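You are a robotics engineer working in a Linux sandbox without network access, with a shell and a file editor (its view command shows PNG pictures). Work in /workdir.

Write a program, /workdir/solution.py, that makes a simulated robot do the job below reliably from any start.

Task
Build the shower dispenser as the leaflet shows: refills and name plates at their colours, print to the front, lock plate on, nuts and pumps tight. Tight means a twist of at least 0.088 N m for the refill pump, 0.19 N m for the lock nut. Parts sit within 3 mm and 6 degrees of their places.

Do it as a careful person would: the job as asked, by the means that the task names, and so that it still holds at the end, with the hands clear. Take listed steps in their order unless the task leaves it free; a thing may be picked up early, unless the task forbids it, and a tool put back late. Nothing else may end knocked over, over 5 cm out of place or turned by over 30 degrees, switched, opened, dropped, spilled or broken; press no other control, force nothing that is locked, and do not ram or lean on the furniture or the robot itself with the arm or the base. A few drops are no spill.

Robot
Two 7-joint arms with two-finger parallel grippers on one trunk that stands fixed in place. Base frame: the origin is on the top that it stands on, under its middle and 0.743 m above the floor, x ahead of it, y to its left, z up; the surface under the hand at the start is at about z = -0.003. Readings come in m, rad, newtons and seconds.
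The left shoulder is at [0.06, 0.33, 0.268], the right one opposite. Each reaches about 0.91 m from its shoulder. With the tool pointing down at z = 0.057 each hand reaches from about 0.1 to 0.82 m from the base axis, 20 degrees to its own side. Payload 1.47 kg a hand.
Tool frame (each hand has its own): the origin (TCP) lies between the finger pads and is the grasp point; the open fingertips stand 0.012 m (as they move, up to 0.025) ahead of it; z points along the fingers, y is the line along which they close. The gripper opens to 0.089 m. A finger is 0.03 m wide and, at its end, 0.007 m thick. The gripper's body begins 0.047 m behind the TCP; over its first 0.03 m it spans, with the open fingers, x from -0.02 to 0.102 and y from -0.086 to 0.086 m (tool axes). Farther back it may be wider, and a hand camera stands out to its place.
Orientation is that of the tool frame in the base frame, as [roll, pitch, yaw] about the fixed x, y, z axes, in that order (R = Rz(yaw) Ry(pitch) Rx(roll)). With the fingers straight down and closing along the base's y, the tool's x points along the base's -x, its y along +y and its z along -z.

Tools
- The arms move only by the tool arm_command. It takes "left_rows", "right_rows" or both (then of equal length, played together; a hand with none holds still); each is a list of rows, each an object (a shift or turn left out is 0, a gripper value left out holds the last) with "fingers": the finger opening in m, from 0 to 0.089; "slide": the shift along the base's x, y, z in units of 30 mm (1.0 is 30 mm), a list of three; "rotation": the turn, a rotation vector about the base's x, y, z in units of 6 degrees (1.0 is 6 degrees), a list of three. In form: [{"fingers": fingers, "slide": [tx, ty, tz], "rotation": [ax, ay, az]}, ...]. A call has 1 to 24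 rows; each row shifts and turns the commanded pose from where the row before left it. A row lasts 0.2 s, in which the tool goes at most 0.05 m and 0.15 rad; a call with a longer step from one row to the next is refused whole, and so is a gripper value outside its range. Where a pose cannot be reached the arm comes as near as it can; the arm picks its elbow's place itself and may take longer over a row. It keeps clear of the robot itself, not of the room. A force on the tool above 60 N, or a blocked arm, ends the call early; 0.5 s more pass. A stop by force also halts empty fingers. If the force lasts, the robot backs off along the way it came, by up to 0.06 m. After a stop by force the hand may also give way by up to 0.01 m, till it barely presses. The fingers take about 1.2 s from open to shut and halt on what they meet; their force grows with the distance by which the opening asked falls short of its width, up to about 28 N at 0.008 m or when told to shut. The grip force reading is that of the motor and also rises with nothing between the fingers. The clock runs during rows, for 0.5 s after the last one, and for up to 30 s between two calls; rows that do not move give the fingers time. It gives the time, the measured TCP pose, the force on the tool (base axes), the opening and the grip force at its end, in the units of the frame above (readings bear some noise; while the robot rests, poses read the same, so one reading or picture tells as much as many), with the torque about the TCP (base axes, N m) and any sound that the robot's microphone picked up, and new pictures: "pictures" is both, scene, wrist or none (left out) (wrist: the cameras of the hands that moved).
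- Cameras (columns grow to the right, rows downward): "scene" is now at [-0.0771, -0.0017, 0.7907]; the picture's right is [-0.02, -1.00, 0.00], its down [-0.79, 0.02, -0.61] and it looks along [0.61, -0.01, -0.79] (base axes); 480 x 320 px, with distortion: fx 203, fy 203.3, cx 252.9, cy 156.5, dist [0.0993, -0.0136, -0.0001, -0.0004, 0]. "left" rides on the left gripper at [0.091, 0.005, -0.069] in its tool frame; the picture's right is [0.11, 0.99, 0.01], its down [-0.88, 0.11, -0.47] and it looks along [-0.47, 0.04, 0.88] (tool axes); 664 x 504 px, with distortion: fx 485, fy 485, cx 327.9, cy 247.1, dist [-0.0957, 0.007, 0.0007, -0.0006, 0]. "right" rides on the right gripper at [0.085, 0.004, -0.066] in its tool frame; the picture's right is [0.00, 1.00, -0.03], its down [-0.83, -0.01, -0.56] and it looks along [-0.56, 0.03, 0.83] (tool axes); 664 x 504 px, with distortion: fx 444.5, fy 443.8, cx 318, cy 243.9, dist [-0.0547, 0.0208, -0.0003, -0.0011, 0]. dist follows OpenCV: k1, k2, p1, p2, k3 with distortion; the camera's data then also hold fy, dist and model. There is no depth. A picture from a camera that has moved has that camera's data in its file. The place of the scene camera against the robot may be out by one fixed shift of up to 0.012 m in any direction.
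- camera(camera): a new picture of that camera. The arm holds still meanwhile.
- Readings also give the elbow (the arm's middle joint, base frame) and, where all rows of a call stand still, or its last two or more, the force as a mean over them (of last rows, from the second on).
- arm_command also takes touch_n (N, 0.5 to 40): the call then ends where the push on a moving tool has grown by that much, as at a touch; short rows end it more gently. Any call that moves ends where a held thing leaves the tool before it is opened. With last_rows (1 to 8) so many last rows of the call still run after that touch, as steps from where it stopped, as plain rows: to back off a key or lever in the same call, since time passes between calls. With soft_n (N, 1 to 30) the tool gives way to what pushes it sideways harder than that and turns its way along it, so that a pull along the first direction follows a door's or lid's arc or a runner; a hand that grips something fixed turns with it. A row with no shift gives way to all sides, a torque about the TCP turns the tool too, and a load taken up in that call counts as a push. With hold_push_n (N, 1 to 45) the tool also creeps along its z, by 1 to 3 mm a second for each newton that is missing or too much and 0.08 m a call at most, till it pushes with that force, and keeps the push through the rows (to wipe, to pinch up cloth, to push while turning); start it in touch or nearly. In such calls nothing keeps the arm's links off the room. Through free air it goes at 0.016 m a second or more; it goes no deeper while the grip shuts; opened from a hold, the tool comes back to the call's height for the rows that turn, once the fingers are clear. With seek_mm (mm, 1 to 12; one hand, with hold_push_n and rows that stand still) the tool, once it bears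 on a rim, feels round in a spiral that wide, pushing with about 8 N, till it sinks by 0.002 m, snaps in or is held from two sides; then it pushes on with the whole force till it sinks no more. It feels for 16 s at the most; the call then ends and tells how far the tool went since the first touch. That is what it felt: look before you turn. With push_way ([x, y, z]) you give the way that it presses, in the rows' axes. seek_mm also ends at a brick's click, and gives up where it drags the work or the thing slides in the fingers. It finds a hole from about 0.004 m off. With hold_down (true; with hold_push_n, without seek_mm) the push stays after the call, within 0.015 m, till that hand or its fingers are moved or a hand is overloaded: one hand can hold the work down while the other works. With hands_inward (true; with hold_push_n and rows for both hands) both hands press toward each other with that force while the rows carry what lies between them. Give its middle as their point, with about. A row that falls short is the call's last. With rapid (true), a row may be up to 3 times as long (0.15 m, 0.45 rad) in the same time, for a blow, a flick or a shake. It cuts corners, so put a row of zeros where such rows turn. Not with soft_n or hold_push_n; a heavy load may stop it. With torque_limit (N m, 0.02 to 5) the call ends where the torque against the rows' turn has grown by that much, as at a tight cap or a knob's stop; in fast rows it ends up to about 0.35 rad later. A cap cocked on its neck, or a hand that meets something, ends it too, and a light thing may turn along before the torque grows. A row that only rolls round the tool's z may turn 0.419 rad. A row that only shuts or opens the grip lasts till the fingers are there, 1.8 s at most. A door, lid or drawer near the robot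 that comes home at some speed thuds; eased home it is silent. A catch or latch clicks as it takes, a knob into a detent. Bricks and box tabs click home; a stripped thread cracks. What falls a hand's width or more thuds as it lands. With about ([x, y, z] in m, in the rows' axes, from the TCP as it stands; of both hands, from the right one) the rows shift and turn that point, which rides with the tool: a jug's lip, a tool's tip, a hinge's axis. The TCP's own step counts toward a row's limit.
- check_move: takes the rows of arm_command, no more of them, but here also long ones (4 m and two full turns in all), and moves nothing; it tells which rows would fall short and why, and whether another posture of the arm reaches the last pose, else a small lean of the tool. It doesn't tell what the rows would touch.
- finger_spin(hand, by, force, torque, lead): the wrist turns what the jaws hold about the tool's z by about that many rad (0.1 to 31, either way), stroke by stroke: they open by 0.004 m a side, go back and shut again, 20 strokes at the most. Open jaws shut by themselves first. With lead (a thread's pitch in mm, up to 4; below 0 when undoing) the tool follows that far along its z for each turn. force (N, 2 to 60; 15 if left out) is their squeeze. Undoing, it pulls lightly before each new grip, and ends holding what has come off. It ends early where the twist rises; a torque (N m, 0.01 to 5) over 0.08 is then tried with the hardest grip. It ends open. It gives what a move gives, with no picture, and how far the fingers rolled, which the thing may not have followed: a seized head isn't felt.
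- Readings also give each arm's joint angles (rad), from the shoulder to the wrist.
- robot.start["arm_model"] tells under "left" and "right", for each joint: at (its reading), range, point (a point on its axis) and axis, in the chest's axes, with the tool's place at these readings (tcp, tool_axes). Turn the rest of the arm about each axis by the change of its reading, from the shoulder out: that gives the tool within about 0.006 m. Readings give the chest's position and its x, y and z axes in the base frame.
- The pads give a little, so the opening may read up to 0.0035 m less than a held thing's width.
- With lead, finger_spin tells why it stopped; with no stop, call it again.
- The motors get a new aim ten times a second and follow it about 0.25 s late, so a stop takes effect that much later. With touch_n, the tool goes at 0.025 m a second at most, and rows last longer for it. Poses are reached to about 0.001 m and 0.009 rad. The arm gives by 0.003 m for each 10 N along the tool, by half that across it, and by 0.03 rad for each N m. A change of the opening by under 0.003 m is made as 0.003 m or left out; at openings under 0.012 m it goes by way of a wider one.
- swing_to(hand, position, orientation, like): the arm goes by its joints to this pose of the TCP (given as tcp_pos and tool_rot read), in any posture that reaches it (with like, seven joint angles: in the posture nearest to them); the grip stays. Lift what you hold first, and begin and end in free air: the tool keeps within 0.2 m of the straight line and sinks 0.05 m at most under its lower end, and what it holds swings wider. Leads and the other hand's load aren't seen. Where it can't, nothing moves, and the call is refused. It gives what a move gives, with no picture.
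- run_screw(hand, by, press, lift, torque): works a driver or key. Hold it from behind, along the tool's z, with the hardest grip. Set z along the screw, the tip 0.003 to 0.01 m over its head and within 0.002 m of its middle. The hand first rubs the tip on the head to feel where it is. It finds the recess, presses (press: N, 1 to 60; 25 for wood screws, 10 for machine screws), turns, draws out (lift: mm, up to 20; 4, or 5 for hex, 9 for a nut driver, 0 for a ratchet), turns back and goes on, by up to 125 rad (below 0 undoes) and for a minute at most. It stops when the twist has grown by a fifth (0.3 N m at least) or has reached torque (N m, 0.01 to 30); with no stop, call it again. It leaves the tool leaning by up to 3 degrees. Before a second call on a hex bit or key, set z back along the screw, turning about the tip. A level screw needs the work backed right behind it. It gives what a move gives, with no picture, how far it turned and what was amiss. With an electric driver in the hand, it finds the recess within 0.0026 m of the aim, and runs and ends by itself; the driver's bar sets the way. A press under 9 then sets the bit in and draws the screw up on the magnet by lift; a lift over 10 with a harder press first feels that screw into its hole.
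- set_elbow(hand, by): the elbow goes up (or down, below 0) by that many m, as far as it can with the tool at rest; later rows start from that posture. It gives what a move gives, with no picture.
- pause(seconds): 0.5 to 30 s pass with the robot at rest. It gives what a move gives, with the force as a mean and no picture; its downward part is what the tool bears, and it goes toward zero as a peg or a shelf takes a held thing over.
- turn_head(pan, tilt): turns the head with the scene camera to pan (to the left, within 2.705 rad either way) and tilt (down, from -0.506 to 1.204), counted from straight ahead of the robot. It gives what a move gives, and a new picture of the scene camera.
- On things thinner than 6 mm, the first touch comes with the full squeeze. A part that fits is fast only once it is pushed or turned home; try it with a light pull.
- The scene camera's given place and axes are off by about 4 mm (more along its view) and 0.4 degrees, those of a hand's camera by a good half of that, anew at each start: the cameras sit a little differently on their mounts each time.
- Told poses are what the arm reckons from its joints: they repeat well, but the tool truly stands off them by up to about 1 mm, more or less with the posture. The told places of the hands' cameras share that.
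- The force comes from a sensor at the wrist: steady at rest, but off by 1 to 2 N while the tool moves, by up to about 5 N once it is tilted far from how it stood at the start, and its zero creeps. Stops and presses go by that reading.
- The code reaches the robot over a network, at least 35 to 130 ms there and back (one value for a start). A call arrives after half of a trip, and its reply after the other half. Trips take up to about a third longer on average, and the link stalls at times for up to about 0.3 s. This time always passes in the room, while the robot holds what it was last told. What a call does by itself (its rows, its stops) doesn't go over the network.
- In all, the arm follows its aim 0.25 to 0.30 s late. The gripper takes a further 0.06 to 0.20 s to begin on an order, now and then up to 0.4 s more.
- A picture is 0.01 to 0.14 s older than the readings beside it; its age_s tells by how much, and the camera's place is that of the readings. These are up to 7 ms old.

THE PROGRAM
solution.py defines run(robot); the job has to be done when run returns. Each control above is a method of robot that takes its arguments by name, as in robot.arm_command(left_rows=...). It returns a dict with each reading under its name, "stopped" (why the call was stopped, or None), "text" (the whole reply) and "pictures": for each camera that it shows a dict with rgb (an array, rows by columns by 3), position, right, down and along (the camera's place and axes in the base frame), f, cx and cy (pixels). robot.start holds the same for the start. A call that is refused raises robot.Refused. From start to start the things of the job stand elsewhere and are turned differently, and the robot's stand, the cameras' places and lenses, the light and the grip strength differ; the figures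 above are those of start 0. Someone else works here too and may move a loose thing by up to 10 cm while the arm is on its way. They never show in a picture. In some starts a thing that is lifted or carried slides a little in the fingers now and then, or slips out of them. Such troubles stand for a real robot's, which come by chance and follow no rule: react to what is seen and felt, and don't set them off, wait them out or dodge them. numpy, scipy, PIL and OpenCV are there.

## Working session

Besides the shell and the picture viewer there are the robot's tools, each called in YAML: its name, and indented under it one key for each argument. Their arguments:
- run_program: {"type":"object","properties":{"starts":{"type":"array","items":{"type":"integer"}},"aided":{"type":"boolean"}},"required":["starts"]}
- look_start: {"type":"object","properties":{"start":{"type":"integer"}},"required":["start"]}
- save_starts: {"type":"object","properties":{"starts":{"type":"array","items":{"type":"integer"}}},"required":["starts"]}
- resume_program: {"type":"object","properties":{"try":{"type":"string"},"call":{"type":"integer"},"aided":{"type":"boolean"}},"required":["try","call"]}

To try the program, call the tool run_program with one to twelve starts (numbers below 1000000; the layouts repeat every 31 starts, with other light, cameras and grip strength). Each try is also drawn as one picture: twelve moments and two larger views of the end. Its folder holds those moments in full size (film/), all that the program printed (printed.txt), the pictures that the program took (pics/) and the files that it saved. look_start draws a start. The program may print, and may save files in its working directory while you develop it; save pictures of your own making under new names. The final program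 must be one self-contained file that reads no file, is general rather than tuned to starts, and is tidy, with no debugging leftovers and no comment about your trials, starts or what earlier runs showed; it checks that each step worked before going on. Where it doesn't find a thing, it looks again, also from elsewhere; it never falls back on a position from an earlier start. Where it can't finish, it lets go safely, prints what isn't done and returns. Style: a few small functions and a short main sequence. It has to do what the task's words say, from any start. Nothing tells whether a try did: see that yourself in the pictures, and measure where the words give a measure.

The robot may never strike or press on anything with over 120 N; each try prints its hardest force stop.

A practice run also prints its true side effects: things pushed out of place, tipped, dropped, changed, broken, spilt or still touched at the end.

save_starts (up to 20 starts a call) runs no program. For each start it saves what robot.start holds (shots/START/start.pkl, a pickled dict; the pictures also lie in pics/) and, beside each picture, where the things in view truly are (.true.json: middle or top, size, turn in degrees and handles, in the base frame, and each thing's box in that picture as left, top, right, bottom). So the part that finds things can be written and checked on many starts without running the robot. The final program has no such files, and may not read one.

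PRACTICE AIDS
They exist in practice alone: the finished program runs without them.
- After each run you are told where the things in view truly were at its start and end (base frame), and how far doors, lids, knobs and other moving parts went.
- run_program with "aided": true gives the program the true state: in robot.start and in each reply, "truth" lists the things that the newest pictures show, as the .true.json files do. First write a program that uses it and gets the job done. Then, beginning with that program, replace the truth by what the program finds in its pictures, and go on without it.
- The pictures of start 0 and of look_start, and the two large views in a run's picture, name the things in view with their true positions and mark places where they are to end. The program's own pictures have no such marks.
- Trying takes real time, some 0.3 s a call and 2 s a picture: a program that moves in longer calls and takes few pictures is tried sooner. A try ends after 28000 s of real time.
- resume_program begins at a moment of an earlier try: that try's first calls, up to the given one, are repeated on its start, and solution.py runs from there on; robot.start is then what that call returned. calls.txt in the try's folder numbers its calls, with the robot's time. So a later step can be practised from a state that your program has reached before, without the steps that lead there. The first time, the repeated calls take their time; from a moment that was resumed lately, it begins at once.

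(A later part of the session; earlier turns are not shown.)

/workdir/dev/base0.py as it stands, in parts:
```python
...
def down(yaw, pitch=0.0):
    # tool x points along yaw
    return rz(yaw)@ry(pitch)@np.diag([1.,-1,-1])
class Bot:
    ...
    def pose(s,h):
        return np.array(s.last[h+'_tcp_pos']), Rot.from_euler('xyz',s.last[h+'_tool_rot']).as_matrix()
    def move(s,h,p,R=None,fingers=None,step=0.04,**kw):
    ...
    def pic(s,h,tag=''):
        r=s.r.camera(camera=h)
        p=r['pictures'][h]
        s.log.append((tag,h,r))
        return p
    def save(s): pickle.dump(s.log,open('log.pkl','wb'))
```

```bash
cd /workdir; python3 - <<'E'
import pickle
for s in range(31):
    d=pickle.load(open(f'shots/{s}/start.pkl','rb'))
    print(s,d['left_tcp_pos'],d['left_joint angles'],d['right_tcp_pos'],d['right_joint angles'],[round(d['pictures'][c]['f']) for c in ('left','right','scene')])
E
cat dev/base0.py > solution.py; cat >> solution.py <<'E'
def run(robot):
    b=Bot(robot)
    b.move('right',[0.42,-0.38,0.35])
    b.move('left',[0.45,0.2,0.35],down(np.radians(-90)))
    b.move('left',[0.5,0.1,0.35],down(0))
    b.pic('left')
    b.move('left',[0.52,0.03,0.3],down(0,0.6))
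    b.pic('left')
    for y in (0.13,-0.06):
      for z in (0.29,0.19):
        b.move('left',[0.40,y,z],down(0,0.5))
        b.pic('left')
    print(b.log[-1][2]['truth'])
    b.save()
E
```

```text
0 [0.3662, 0.1377, 0.3331] [0.77, -0.403, -0.168, 2.128, -0.065, 1.414, -2.515] [0.4099, -0.2146, 0.3232] [1.552, -0.714, -0.878, 2.105, -0.529, 1.548, -2.314] [485, 444, 203]
1 [0.4185, 0.1973, 0.2847] [1.255, -0.468, -0.749, 2.194, -0.325, 1.316, -2.496] [0.4328, -0.162, 0.2661] [1.164, -0.293, -0.665, 2.164, -0.19, 1.216, -2.559] [476, 432, 220]
2 [0.4501, 0.1084, 0.2498] [0.51, -0.082, 0.007, 2.068, 0.0, 1.155, -2.623] [0.4089, -0.3149, 0.3368] [1.356, -0.848, -0.843, 2.105, -0.597, 1.665, -2.489] [424, 390, 191]
3 [0.3786, 0.0994, 0.3496] [0.878, -0.293, -0.211, 1.986, -0.061, 1.442, -2.457] [0.3895, -0.2494, 0.3213] [1.105, -0.632, -0.635, 2.208, -0.36, 1.473, -2.538] [387, 463, 194]
4 [0.3722, 0.121, 0.3173] [0.756, -0.354, -0.138, 2.136, -0.049, 1.358, -2.506] [0.3966, -0.2379, 0.29] [1.11, -0.59, -0.663, 2.271, -0.356, 1.368, -2.532] [374, 477, 234]
5 [0.4558, 0.0813, 0.2489] [0.431, -0.019, 0.129, 2.002, 0.002, 1.161, -2.583] [0.3964, -0.2391, 0.2822] [1.107, -0.592, -0.67, 2.292, -0.363, 1.349, -2.532] [397, 396, 208]
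6 [0.4471, 0.2509, 0.2609] [1.321, -0.513, -0.946, 2.208, -0.428, 1.278, -2.571] [0.4297, -0.173, 0.2626] [1.161, -0.326, -0.675, 2.196, -0.216, 1.213, -2.553] [436, 430, 206]
7 [0.4001, 0.2329, 0.2907] [0.817, -0.476, -0.44, 2.267, -0.202, 1.318, -2.669] [0.4847, -0.0986, 0.2599] [0.33, 0.026, 0.171, 1.92, -0.003, 1.194, -2.639] [442, 376, 209]
8 [0.3697, 0.1288, 0.3344] [0.766, -0.375, -0.154, 2.103, -0.058, 1.41, -2.51] [0.4225, -0.1891, 0.289] [1.148, -0.398, -0.661, 2.166, -0.248, 1.302, -2.548] [400, 489, 197]
9 [0.4023, 0.2271, 0.2597] [0.833, -0.452, -0.464, 2.335, -0.209, 1.225, -2.66] [0.5012, -0.0929, 0.2758] [0.25, 0.08, 0.253, 1.81, -0.021, 1.253, -2.632] [435, 373, 192]
10 [0.4418, 0.1359, 0.2848] [0.822, -0.176, -0.326, 2.056, -0.058, 1.255, -2.621] [0.3689, -0.1319, 0.3111] [1.033, -0.414, -0.38, 2.175, -0.154, 1.358, -2.424] [400, 428, 230]
11 [0.4093, 0.2168, 0.2739] [1.237, -0.546, -0.757, 2.264, -0.379, 1.312, -2.482] [0.41, -0.2145, 0.2901] [1.134, -0.496, -0.665, 2.222, -0.309, 1.333, -2.538] [407, 469, 249]
12 [0.3886, 0.0485, 0.3091] [0.63, -0.159, 0.072, 1.981, 0.012, 1.319, -2.443] [0.4198, -0.2704, 0.2961] [1.449, -0.798, -0.922, 2.183, -0.607, 1.524, -2.402] [387, 465, 199]
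13 [0.4005, 0.2311, 0.2986] [0.529, -0.433, -0.202, 2.248, -0.089, 1.321, -2.777] [0.3861, -0.0633, 0.3332] [0.616, -0.195, 0.063, 1.948, 0.012, 1.389, -2.466] [438, 420, 208]
14 [0.3605, 0.1534, 0.3167] [1.007, -0.485, -0.375, 2.21, -0.175, 1.391, -2.438] [0.373, -0.12, 0.3427] [0.997, -0.368, -0.33, 2.056, -0.117, 1.435, -2.438] [414, 446, 185]
15 [0.3396, 0.1953, 0.3393] [0.895, -0.611, -0.316, 2.238, -0.18, 1.492, -2.494] [0.4293, -0.1728, 0.3082] [1.15, -0.339, -0.639, 2.079, -0.204, 1.344, -2.557] [451, 449, 199]
16 [0.3466, 0.1829, 0.351] [1.147, -0.614, -0.471, 2.168, -0.264, 1.536, -2.379] [0.4481, -0.1152, 0.2654] [0.609, -0.108, -0.098, 2.051, -0.012, 1.199, -2.625] [367, 451, 178]
17 [0.4286, 0.1759, 0.2779] [1.585, -0.541, -0.976, 2.149, -0.456, 1.342, -2.346] [0.5496, -0.3298, 0.2778] [1.812, -0.634, -1.463, 1.813, -0.635, 1.436, -2.67] [441, 449, 245]
18 [0.3807, 0.0919, 0.2866] [0.798, -0.269, -0.141, 2.149, -0.04, 1.26, -2.468] [0.4181, -0.2884, 0.331] [1.417, -0.798, -0.873, 2.096, -0.581, 1.618, -2.449] [436, 376, 190]
19 [0.4291, 0.2471, 0.3127] [1.239, -0.538, -0.798, 2.124, -0.38, 1.422, -2.566] [0.431, -0.1691, 0.2444] [1.166, -0.298, -0.689, 2.227, -0.206, 1.157, -2.557] [451, 440, 216]
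20 [0.4186, 0.197, 0.2627] [1.644, -0.719, -1.011, 2.218, -0.602, 1.395, -2.253] [0.3837, -0.078, 0.3059] [0.721, -0.234, -0.052, 2.061, -0.012, 1.314, -2.47] [418, 386, 204]
21 [0.418, 0.1985, 0.2978] [1.251, -0.473, -0.737, 2.161, -0.318, 1.353, -2.498] [0.427, -0.1772, 0.2484] [1.162, -0.337, -0.691, 2.239, -0.23, 1.175, -2.552] [406, 431, 201]
22 [0.4404, 0.1426, 0.2587] [0.815, -0.18, -0.333, 2.135, -0.063, 1.178, -2.63] [0.4122, -0.2104, 0.2823] [1.138, -0.48, -0.674, 2.232, -0.302, 1.306, -2.538] [416, 371, 192]
23 [0.4405, 0.142, 0.2609] [0.817, -0.182, -0.333, 2.129, -0.065, 1.185, -2.63] [0.3651, -0.1428, 0.3478] [1.011, -0.44, -0.356, 2.091, -0.15, 1.466, -2.438] [426, 446, 197]
24 [0.3774, 0.2681, 0.3507] [1.417, -0.867, -0.745, 2.131, -0.548, 1.703, -2.342] [0.4605, -0.0447, 0.3462] [0.51, 0.045, 0.113, 1.649, -0.005, 1.445, -2.52] [399, 405, 202]
25 [0.3705, 0.1264, 0.3167] [0.759, -0.37, -0.148, 2.149, -0.054, 1.361, -2.51] [0.4231, -0.1869, 0.3123] [1.147, -0.391, -0.642, 2.1, -0.236, 1.367, -2.552] [433, 464, 241]
26 [0.3661, 0.1386, 0.3477] [1.004, -0.426, -0.349, 2.082, -0.141, 1.464, -2.442] [0.4418, -0.138, 0.2621] [1.162, -0.206, -0.646, 2.115, -0.133, 1.194, -2.566] [405, 396, 218]
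27 [0.386, 0.2556, 0.3504] [0.838, -0.553, -0.445, 2.14, -0.229, 1.511, -2.676] [0.4485, -0.1135, 0.2624] [0.579, -0.103, -0.068, 2.056, -0.007, 1.189, -2.627] [443, 411, 217]
28 [0.3813, 0.0895, 0.2896] [0.799, -0.264, -0.14, 2.135, -0.037, 1.269, -2.466] [0.3939, -0.2427, 0.273] [1.1, -0.606, -0.675, 2.327, -0.377, 1.328, -2.531] [477, 376, 170]
29 [0.387, 0.0589, 0.2905] [0.609, -0.182, 0.077, 2.056, 0.014, 1.267, -2.461] [0.3797, -0.2637, 0.2956] [1.077, -0.698, -0.648, 2.311, -0.403, 1.431, -2.531] [427, 446, 218]
30 [0.4424, 0.1347, 0.275] [0.817, -0.169, -0.321, 2.077, -0.056, 1.227, -2.621] [0.4551, -0.2863, 0.2655] [1.508, -0.749, -1.079, 2.161, -0.653, 1.429, -2.466] [452, 457, 224]
```

run_program:
  starts: [0]
  aided: true

```text
start 0: the program ran to its end; ended at 19 s after 14 calls; force stops 0; side effects: none; picture: runs/005_start0/film.png
truly, at the start (base frame, m): dispenser stand middle [0.497, 0.024, 0.064], turned -102.0 degrees; shampoo refill middle [0.453, -0.269, 0.06], turned 56.0 degrees; shampoo plate middle [0.529, -0.191, 0.016], turned -89.0 degrees; conditioner refill middle [0.539, -0.302, 0.06], turned -58.0 degrees; conditioner plate middle [0.475, -0.184, 0.016], turned 89.0 degrees; body wash refill middle [0.375, -0.295, 0.06], turned 3.0 degrees; body wash plate middle [0.368, -0.192, 0.016], turned -91.0 degrees; lock plate middle [0.533, 0.33, 0.015], turned -13.0 degrees; lock nut middle [0.553, 0.265, 0.008], turned 67.0 degrees; lock nut middle [0.49, 0.285, 0.008], turned 121.0 degrees; refill pump middle [0.629, 0.214, 0.049], turned 78.0 degrees; refill pump middle [0.545, 0.209, 0.049], turned 118.0 degrees; refill pump middle [0.462, 0.204, 0.049], turned 112.0 degrees; shower dispenser leaflet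 middle [0.198, 0.042, 0.129], turned 85.0 degrees; bottle tray middle [0.467, -0.236, 0.004], turned 92.0 degrees; pump tray middle [0.538, 0.267, 0.031], turned 93.0 degrees
truly, at the end (base frame, m): dispenser stand middle [0.497, 0.024, 0.064], turned -102.0 degrees; shampoo refill middle [0.453, -0.269, 0.06], turned 56.0 degrees; shampoo plate middle [0.529, -0.191, 0.016], turned -89.0 degrees; conditioner refill middle [0.539, -0.302, 0.06], turned -58.0 degrees; conditioner plate middle [0.475, -0.184, 0.016], turned 89.0 degrees; body wash refill middle [0.375, -0.295, 0.06], turned 3.0 degrees; body wash plate middle [0.368, -0.192, 0.016], turned -91.0 degrees; lock plate middle [0.533, 0.33, 0.015], turned -13.0 degrees; lock nut middle [0.553, 0.265, 0.008], turned 67.0 degrees; lock nut middle [0.49, 0.285, 0.008], turned 121.0 degrees; refill pump middle [0.629, 0.214, 0.049], turned 78.0 degrees; refill pump middle [0.545, 0.209, 0.049], turned 118.0 degrees; refill pump middle [0.462, 0.204, 0.049], turned 112.0 degrees; shower dispenser leaflet middle [0.198, 0.042, 0.129], turned 85.0 degrees; bottle tray middle [0.467, -0.236, 0.004], turned 92.0 degrees; yellow t-shirt middle [0.311, -0.46, 0.029], its own corners (two of the hem, then the upper outer ends) [[0.311, -0.381, -0.002], [0.315, -0.453, -0.002], [0.21, -0.503, -0.002], [0.391, -0.41, -0.002]], the middle of its top edge [0.284, -0.542, 0.002], 20% lying open
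e': [0.497, 0.024, 0.064], 'size': [0.222, 0.108, 0.134], 'yaw': -102.0, 'tilt': 0, 'foot_top_z': [-0.003, 0.13]}, {'name': 'shampoo refill', 'centre': [0.453, -0.269, 0.06], 'size': [0.045, 0.045, 0.118], 'yaw': 56.0, 'tilt': 0, 'foot_top_z': [0.001, 0.118]}, {'name': 'shampoo plate', 'centre': [0.529, -0.191, 0.016], 'size': [0.043, 0.005, 0.031], 'yaw': -89.0, 'tilt': 0, 'foot_top_z': [0.001, 0.032]}, {'name': 'conditioner refill', 'centre': [0.539, -0.302, 0.06], 'size': [0.045, 0.045, 0.118], 'yaw': -58.0, 'tilt': 0, 'foot_top_z': [0.001, 0.118]}, {'name': 'conditioner plate', 'centre': [0.475, -0.184, 0.016], 'size': [0.043, 0.005, 0.031], 'yaw': 89.0, 'tilt': 0, 'foot_top_z': [0.001, 0.032]}, {'name': 'body wash refill', 'centre': [0.375, -0.295, 0.06], 'size': [0.045, 0.045, 0.118], 'yaw': 3.0, 'tilt': 0, 'foot_top_z': [0.001, 0.118]}, {'name': 'body wash plate', 'centre': [0.368, -0.192, 0.016], 'size': [0.043, 0.005, 0.031], 'yaw': -91.0, 'tilt': 0, 'foot_top_z': [0.001, 0.032]}, {'name': 'lock plate', 'centre': [0.533, 0.33, 0.015], 'size': [0.22, 0.039, 0.005], 'yaw': -13.0, 'tilt': 0, 'foot_top_z': [0.012, 0.017]}, {'name': 'lock nut', 'centre': [0.553, 0.265, 0.008], 'size': [0.027, 0.027, 0.015], 'yaw': 67.0, 'tilt': 0, 'foot_top_z': [0.001, 0.015]}, {'name': 'lock nut', 'centre': [0.49, 0.285, 0.008], 'size': [0.027, 0.027, 0.015], 'yaw': 121.0, 'tilt': 0, 'foot_top_z': [0.001, 0.015]}, {'name': 'refill pump', 'centre': [0.629, 0.214, 0.049], 'size': [0.03, 0.037, 0.089], 'yaw': 78.0, 'tilt': 0, 'foot_top_z': [0.004, 0.094]}, {'name': 'refill pump', 'centre': [0.545, 0.209, 0.049], 'size': [0.03, 0.037, 0.089], 'yaw': 118.0, 'tilt': 0, 'foot_top_z': [0.004, 0.094]}, {'name': 'refill pump', 'centre': [0.462, 0.204, 0.049], 'size': [0.03, 0.037, 0.089], 'yaw':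 112.0, 'tilt': 0, 'foot_top_z': [0.004, 0.094]}, {'name': 'shower dispenser leaflet', 'centre': [0.198, 0.042, 0.129], 'size': [0.42, 0.193, 0.265], 'yaw': 85.0, 'tilt': 0, 'foot_top_z': [-0.003, 0.262]}, {'name': 'bottle tray', 'centre': [0.467, -0.236, 0.004], 'size': [0.206, 0.275, 0.014], 'yaw': 92.0, 'tilt': 0, 'foot_top_z': [-0.003, 0.01]}, {'name': 'yellow t-shirt', 'centre': [0.311, -0.46, 0.029], 'corners': [[0.414, -0.395, 0.0], [0.368, -0.362, 0.0], [0.191, -0.5, 0.005], [0.261, -0.556, -0.002]], 'top_z': 0.108, 'own_corners': [[0.311, -0.381, -0.002], [0.315, -0.453, -0.002], [0.21, -0.503, -0.002], [0.391, -0.41, -0.002]], 'lies_open': 0.2, 'neck': [0.284, -0.542, 0.002]}]
```

```bash
cd /workdir; ls -R runs/005_start0; cut -c1-250 runs/005_start0/printed.txt; cat runs/005_start0/calls.txt | cut -c1-200; df -h . | tail -1
```

```text
runs/005_start0:
calls.txt
film
film.png
log.pkl
pics
printed.txt
solution.py

runs/005_start0/film:
00_0s.png
01_0s.png
02_9s.png
03_9s.png
04_9s.png
05_14s.png
06_14s.png
07_19s.png
08_19s.png
09_19s.png
10_19s.png
11_19s.png

runs/005_start0/pics:
000_left.json
000_left.png
000_right.json
000_right.png
000_scene.json
000_scene.png
005_left.json
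005_left.png
007_left.json
007_left.png
009_left.json
009_left.png
012_left.json
012_left.png
014_left.json
014_left.png
017_left.json
017_left.png
right at [ 0.4195 -0.381   0.3503] err [-0.5 -1.   0.3] [-0.13 -0.   -0.  ] [1.34, -0.918, -0.89, 2.012, -0.679, 1.763, -2.597] 1.8
left at [0.4509 0.2    0.3498] err [ 0.9  0.  -0.2] [ 0.   -0.09 -0.27] [0.468, -0.225, -0.127, 1.927, -0.028, 1.438, -1.218] 4.8
left at [0.4995 0.1007 0.3502] err [-0.5  0.7  0.2] [-0.26  0.    0.34] [0.463, 0.066, 0.021, 1.613, -0.007, 1.466, 0.478] 8.7
left at [0.5164 0.039  0.3036] err [-3.6  9.   3.6] [ 0.01  3.38 -0.18] [0.417, 1.007, 0.14, 0.293, 0.194, 2.311, 0.621] 10.8
left at [0.4004 0.1292 0.2902] err [ 0.4 -0.8  0.2] [-0.02 -0.06 -0.22] [0.611, 0.103, -0.218, 1.731, 0.211, 1.775, 0.386] 13.6
left at [0.3999 0.1301 0.1897] err [-0.1  0.1 -0.3] [-0.08  0.06  0.33] [0.604, 0.162, -0.201, 1.946, 0.215, 1.506, 0.328] 15.0
left at [ 0.3999 -0.0595  0.2903] err [-0.1  0.5  0.3] [ 0.18 -0.06 -0.1 ] [0.764, 0.476, -0.101, 1.234, 0.363, 1.826, 0.686] 17.7
left at [ 0.3999 -0.0601  0.1902] err [-0.1 -0.1  0.2] [-0.08  0.17 -0.01] [0.777, 0.499, -0.093, 1.477, 0.351, 1.569, 0.614] 19.1
[{'name': 'dispenser stand', 'centre': [0.497, 0.024, 0.064], 'size': [0.222, 0.108, 0.134], 'yaw': -102.0, 'tilt': 0, 'foot_top_z': [-0.003, 0.13]}, {'name': 'shampoo refill', 'centre': [0.453, -0.269, 0.06], 'size': [0.045, 0.045, 0.118], 'yaw': 56
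1 1.8 s arm_command
2 4.8 s arm_command
3 8.7 s arm_command
4 8.8 s camera
5 10.8 s arm_command
6 10.9 s camera
7 13.6 s arm_command
8 13.7 s camera
9 15.0 s arm_command
10 15.1 s camera
11 17.7 s arm_command
12 17.9 s camera
13 19.1 s arm_command
14 19.3 s camera
/dev/vda        252G  1.5G   80G   2% /
```

```bash
cd /workdir; cat > dev/mont.py <<'E'
import sys
from PIL import Image
def mont(files,cols=2,scale=1.0,out='/workdir/pics/m.png'):
    ims=[Image.open(f).convert('RGB') if isinstance(f,str) else Image.fromarray(f) for f in files]
    ims=[m.resize((int(m.width*scale),int(m.height*scale)),Image.LANCZOS) for m in ims]
    w=max(m.width for m in ims);h=max(m.height for m in ims)
    W=Image.new('RGB',(w*cols,h*((len(ims)+cols-1)//cols)))
    for i,m in enumerate(ims): W.paste(m,(i%cols*w,i//cols*h))
    W.save(out)
if __name__=='__main__': mont(sys.argv[3:],int(sys.argv[1]),float(sys.argv[2]))
E
cd runs/005_start0/pics; python3 /workdir/dev/mont.py 2 1 005_left.png 007_left.png 009_left.png 012_left.png 014_left.png 017_left.png
```

```text
(no output)
```

View /workdir/pics/m.png

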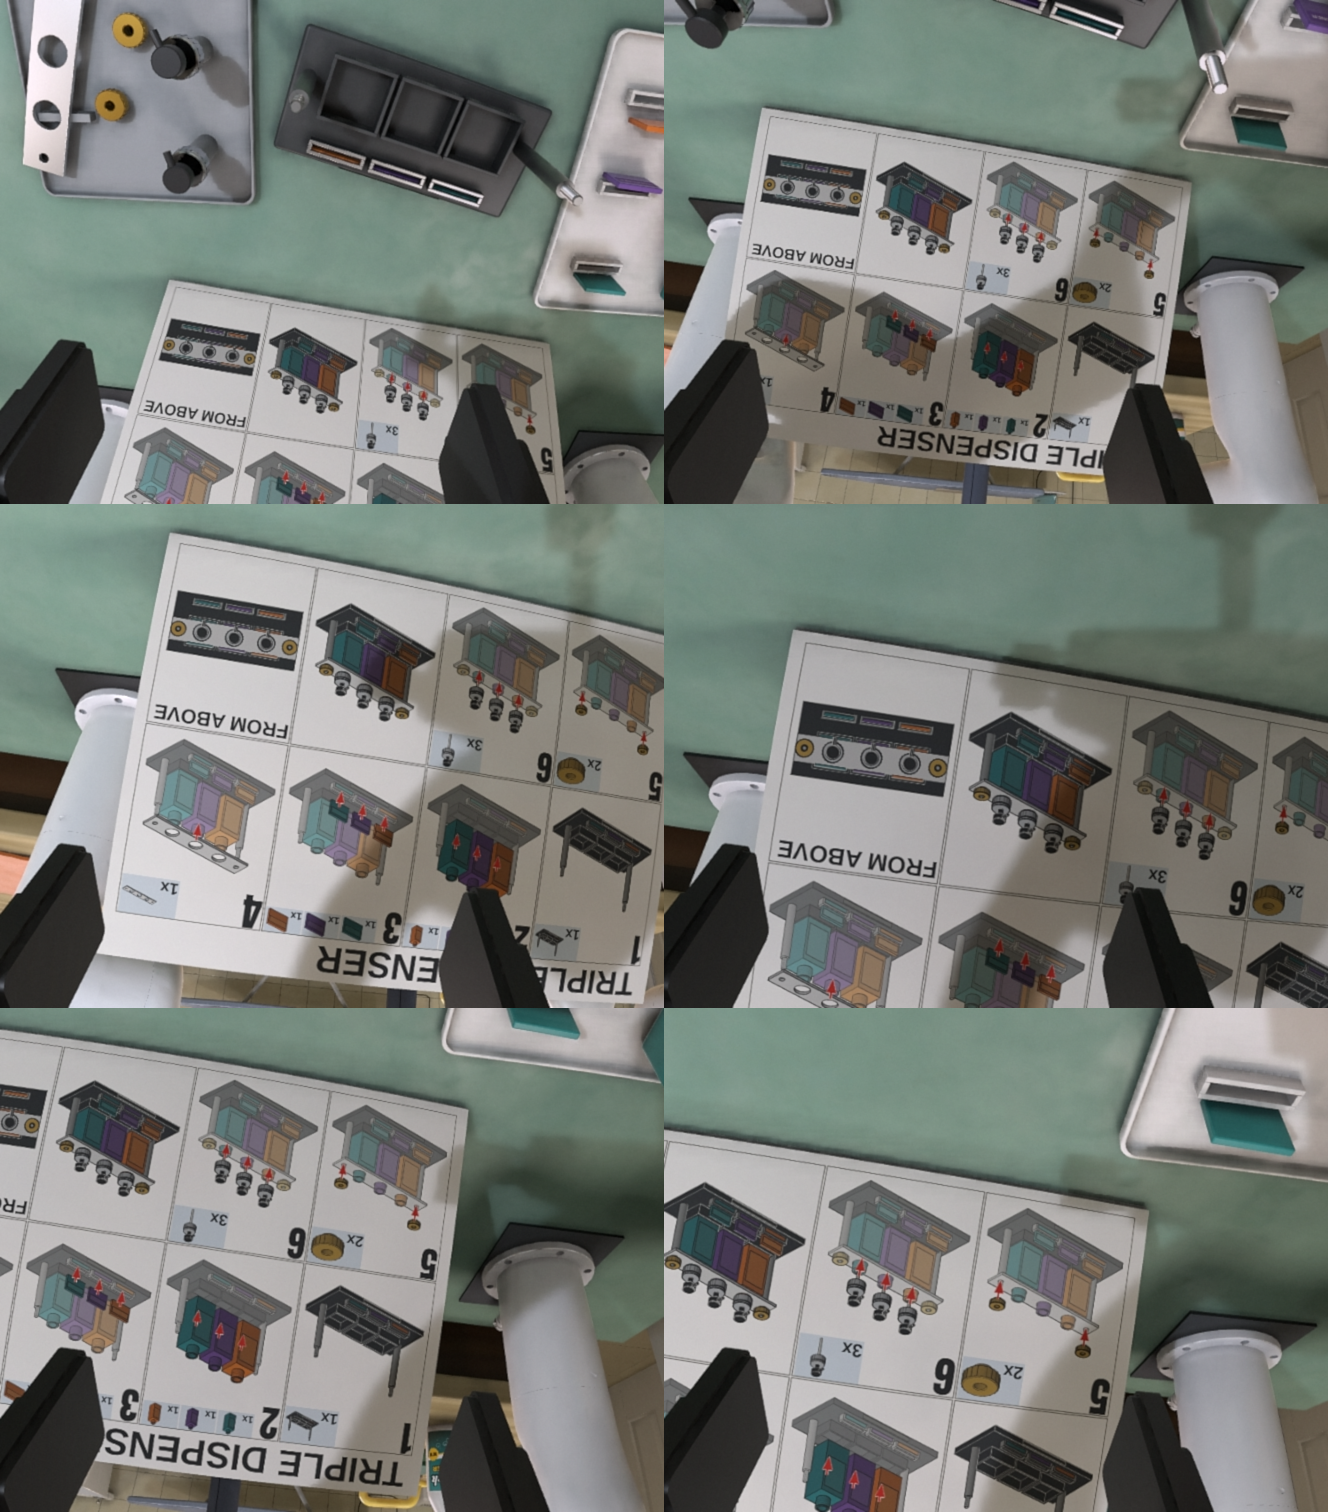

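```bash
cd /workdir; python3 - <<'E'
from PIL import Image
a=Image.open('runs/005_start0/pics/012_left.png').crop((110,170,480,390)).rotate(180).resize((1295,770),Image.LANCZOS)
a.save('pics/m.png')
E
```

```text
(no output)
```

View /workdir/pics/m.png

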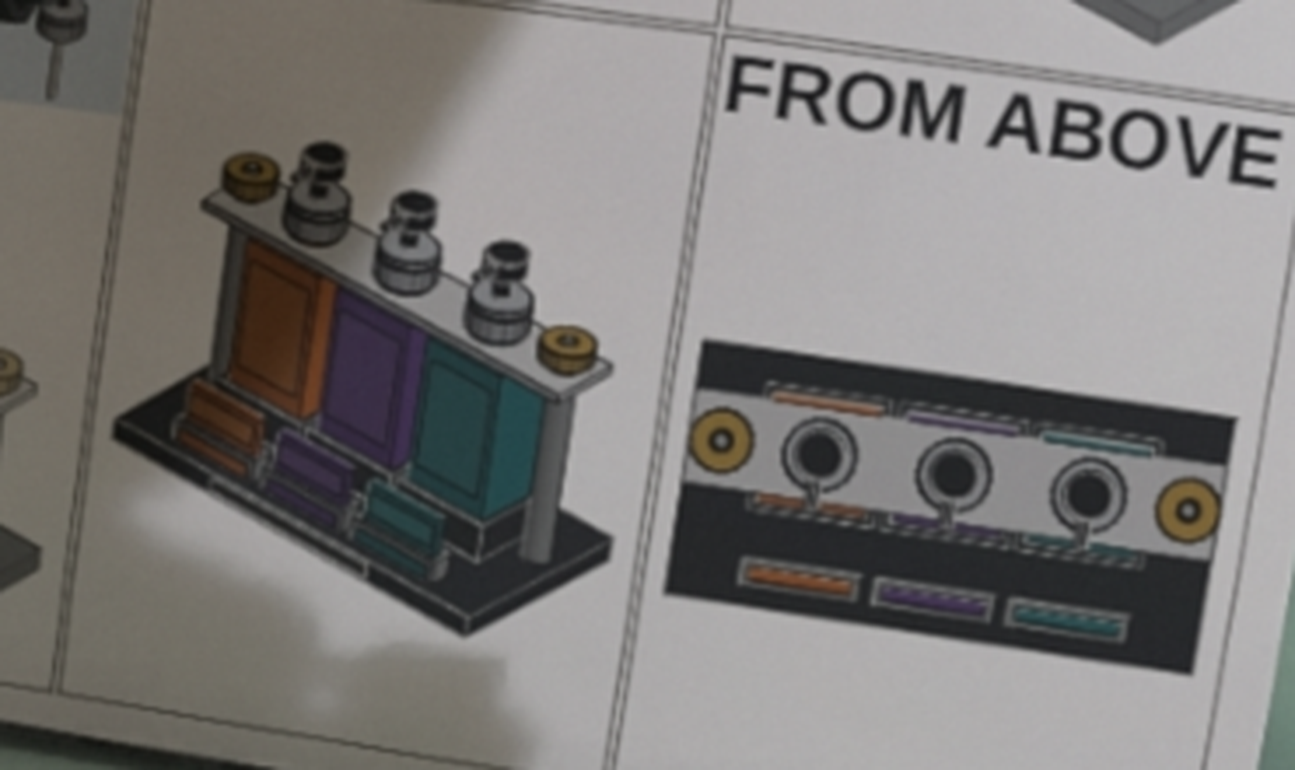

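```bash
cd /workdir; cat dev/base0.py > solution.py; cat >> solution.py <<'E'
def run(robot):
    b=Bot(robot)
    mount={}
    for h in ('left','right'):
        p,R=b.pose(h); c=robot.start['pictures'][h]
        mount[h]=(R.T@(c['position']-p),R.T@c['along'])
    def look(h,t,dist,yaw,pitch=0,tag=''):
        R=down(np.radians(yaw),np.radians(pitch))
        o,a=mount[h]
        p=np.array(t)-R@(o+a*dist)
        b.move(h,p,R); b.pic(h,tag)
    look('right',[0.47,-0.27,0.06],0.28,180,0)
    look('right',[0.50,-0.19,0.02],0.24,180,0)
    b.move('left',[0.45,0.33,0.3])
    b.move('right',[0.45,-0.2,0.25],down(np.radians(135)))
    look('right',[0.46,-0.28,0.06],0.26,90,20)
    look('right',[0.46,-0.28,0.06],0.26,0,0)
    look('right',[0.48,-0.18,0.02],0.25,0,0)
    b.move('right',[0.45,-0.3,0.25],down(np.radians(-45)))
    look('right',[0.46,-0.28,0.06],0.28,-90,20)
    b.move('right',[0.42,-0.4,0.3])
    look('left',[0.497,0.024,0.03],0.27,168,0)
    look('left',[0.54,0.25,0.03],0.22,180,0)
    b.move('left',[0.5,0.3,0.2],down(np.radians(235)))
    look('left',[0.54,0.21,0.05],0.2,270,30)
    look('left',[0.53,0.3,0.01],0.2,270,-20)
    b.move('left',[0.5,0.2,0.25],down(np.radians(270)))
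    look('left',[0.497,0.024,0.03],0.27,270,0)
    look('left',[0.497,0.024,0.03],0.25,348,-25)
    b.save()
E
```

```text
(no output)
```

run_program:
  starts: [0]
  aided: true

```text
start 0: the program ran to its end; ended at 39 s after 30 calls; force stops 0; side effects: none; picture: runs/006_start0/film.png
truly, at the start (base frame, m): dispenser stand middle [0.497, 0.024, 0.064], turned -102.0 degrees; shampoo refill middle [0.453, -0.269, 0.06], turned 56.0 degrees; shampoo plate middle [0.529, -0.191, 0.016], turned -89.0 degrees; conditioner refill middle [0.539, -0.302, 0.06], turned -58.0 degrees; conditioner plate middle [0.475, -0.184, 0.016], turned 89.0 degrees; body wash refill middle [0.375, -0.295, 0.06], turned 3.0 degrees; body wash plate middle [0.368, -0.192, 0.016], turned -91.0 degrees; lock plate middle [0.533, 0.33, 0.015], turned -13.0 degrees; lock nut middle [0.553, 0.265, 0.008], turned 67.0 degrees; lock nut middle [0.49, 0.285, 0.008], turned 121.0 degrees; refill pump middle [0.629, 0.214, 0.049], turned 78.0 degrees; refill pump middle [0.545, 0.209, 0.049], turned 118.0 degrees; refill pump middle [0.462, 0.204, 0.049], turned 112.0 degrees; shower dispenser leaflet middle [0.198, 0.042, 0.129], turned 85.0 degrees; bottle tray middle [0.467, -0.236, 0.004], turned 92.0 degrees; pump tray middle [0.538, 0.267, 0.031], turned 93.0 degrees
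truly, at the end (base frame, m): dispenser stand middle [0.497, 0.024, 0.064], turned -102.0 degrees; shampoo refill middle [0.453, -0.269, 0.06], turned 56.0 degrees; shampoo plate middle [0.529, -0.191, 0.016], turned -89.0 degrees; conditioner refill middle [0.539, -0.302, 0.06], turned -58.0 degrees; conditioner plate middle [0.475, -0.184, 0.016], turned 89.0 degrees; body wash refill middle [0.375, -0.295, 0.06], turned 3.0 degrees; body wash plate middle [0.368, -0.192, 0.016], turned -91.0 degrees; lock plate middle [0.533, 0.33, 0.015], turned -13.0 degrees; lock nut middle [0.49, 0.285, 0.008], turned 121.0 degrees; refill pump middle [0.629, 0.214, 0.049], turned 78.0 degrees; refill pump middle [0.545, 0.209, 0.049], turned 118.0 degrees; refill pump middle [0.462, 0.204, 0.049], turned 112.0 degrees; shower dispenser leaflet middle [0.198, 0.042, 0.129], turned 85.0 degrees; pump tray middle [0.538, 0.267, 0.031], turned 93.0 degrees; yellow t-shirt middle [0.311, -0.46, 0.029], its own corners (two of the hem, then the upper outer ends) [[0.311, -0.381, -0.002], [0.315, -0.453, -0.002], [0.21, -0.503, -0.002], [0.391, -0.41, -0.002]], the middle of its top edge [0.284, -0.542, 0.002], 20% lying open; bottle tray middle [0.467, -0.236, 0.004], turned 92.0 degrees
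right at [ 0.3983 -0.2837  0.2262] err [-0.1 -0.3 -0.4] [ 0.03  0.   -0.02] [1.372, -0.895, -0.972, 2.41, -0.714, 1.398, -2.365] 1.4
right at [ 0.4509 -0.2021  0.1544] err [0.1 0.2 0.9] [ 0.21 -0.23  0.02] [1.813, -0.627, -1.379, 2.321, -0.712, 1.084, -2.278] 3.0
left at [0.4499 0.3291 0.3003] err [-0.1 -0.9  0.3] [ 0.07  0.   -0.  ] [0.611, -0.354, -0.52, 2.136, -0.176, 1.319, -2.976] 5.8
right at [ 0.4503 -0.2003  0.2495] err [ 0.3 -0.3 -0.5] [-0.15  0.31  0.13] [1.58, -0.517, -1.077, 2.182, -0.476, 1.253, -1.635] 7.6
right at [ 0.4467 -0.1711  0.1793] err [-0.4  0.8 -1. ] [ 0.11 -0.25  0.19] [1.548, 0.042, -1.018, 2.157, -0.286, 1.164, -0.901] 9.8
right at [ 0.5202 -0.2677  0.2112] err [-0.2 -0.6  1.2] [-0.21  0.23  0.11] [1.283, -0.003, -1.148, 2.094, 0.0, 1.045, 0.136] 13.0
right at [ 0.5346 -0.1671  0.1615] err [-0.2  0.3 -0.2] [ 0.38  0.   -0.29] [1.241, 0.305, -0.976, 2.012, 0.297, 0.979, 0.113] 14.4
right at [ 0.45   -0.301   0.2503] err [ 0.  -1.   0.3] [-0.27  0.27  0.03] [1.094, -0.471, -0.883, 2.251, -0.38, 1.222, 1.187] 16.4
right at [ 0.4729 -0.4041  0.1927] err [-0.5  0.1  0.6] [-0.23 -0.19 -0.17] [1.155, -0.344, -1.407, 2.21, 0.003, 1.075, 1.34] 18.7
right at [ 0.4204 -0.3994  0.3001] err [0.4 0.6 0.1] [0.23 0.28 0.1 ] [0.796, -0.593, -0.946, 2.154, -0.122, 1.382, 1.538] 20.1
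left at [0.4591 0.0165 0.1997] err [1.  1.3 0.4] [ 0.06  0.11 -0.11] [0.857, 0.152, -0.202, 1.943, 0.035, 1.047, -2.709] 23.3
left at [0.5271 0.2343 0.1547] err [-0.2 -1.  -0.5] [-0.09 -0.17  0.09] [0.567, 0.12, -0.374, 2.126, 0.054, 0.908, -2.981] 26.1
left at [0.4992 0.3004 0.2004] err [-0.8  0.4  0.4] [0.02 0.23 0.02] [0.501, -0.077, -0.426, 2.203, -0.037, 1.005, -2.084] 28.3
left at [0.5536 0.1528 0.1407] err [-0.2 -0.5 -0.8] [-0.08 -0.28 -0.15] [0.841, 0.497, -0.375, 1.696, -0.297, 1.251, -0.951] 30.2
left at [0.5443 0.3333 0.1126] err [ 0.5 -0.3  0.4] [-0.    0.19 -0.06] [0.192, 0.255, -0.347, 2.1, 0.55, 0.93, -2.08] 32.6
left at [0.4994 0.2007 0.25  ] err [-0.6  0.7  0. ] [ 0.11 -0.09 -0.39] [0.468, -0.052, -0.178, 2.035, -0.007, 1.159, -1.272] 34.4
left at [ 0.515  -0.0132  0.1996] err [ 1.3 -1.   0.3] [0.   0.09 0.07] [0.702, 0.356, -0.065, 1.662, 0.023, 1.124, -0.941] 36.2
left at [0.4604 0.0475 0.1785] err [-1.  -0.3 -0.3] [-0.01  0.33  0.17] [0.735, -0.079, -0.091, 2.426, -0.464, 0.429, 0.817] 39.2
```

```bash
cd /workdir/runs/006_start0/pics; python3 /workdir/dev/mont.py 2 1 $(ls *_right.png | tail -n +2); cp /workdir/pics/m.png /workdir/pics/m2.png;  python3 /workdir/dev/mont.py 2 1 $(ls *_left.png | tail -n +2); ls *.png
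```

```text
000_left.png
000_right.png
000_scene.png
002_right.png
004_right.png
009_right.png
012_right.png
014_right.png
018_right.png
021_left.png
024_left.png
027_left.png
030_left.png
033_left.png
036_left.png
```

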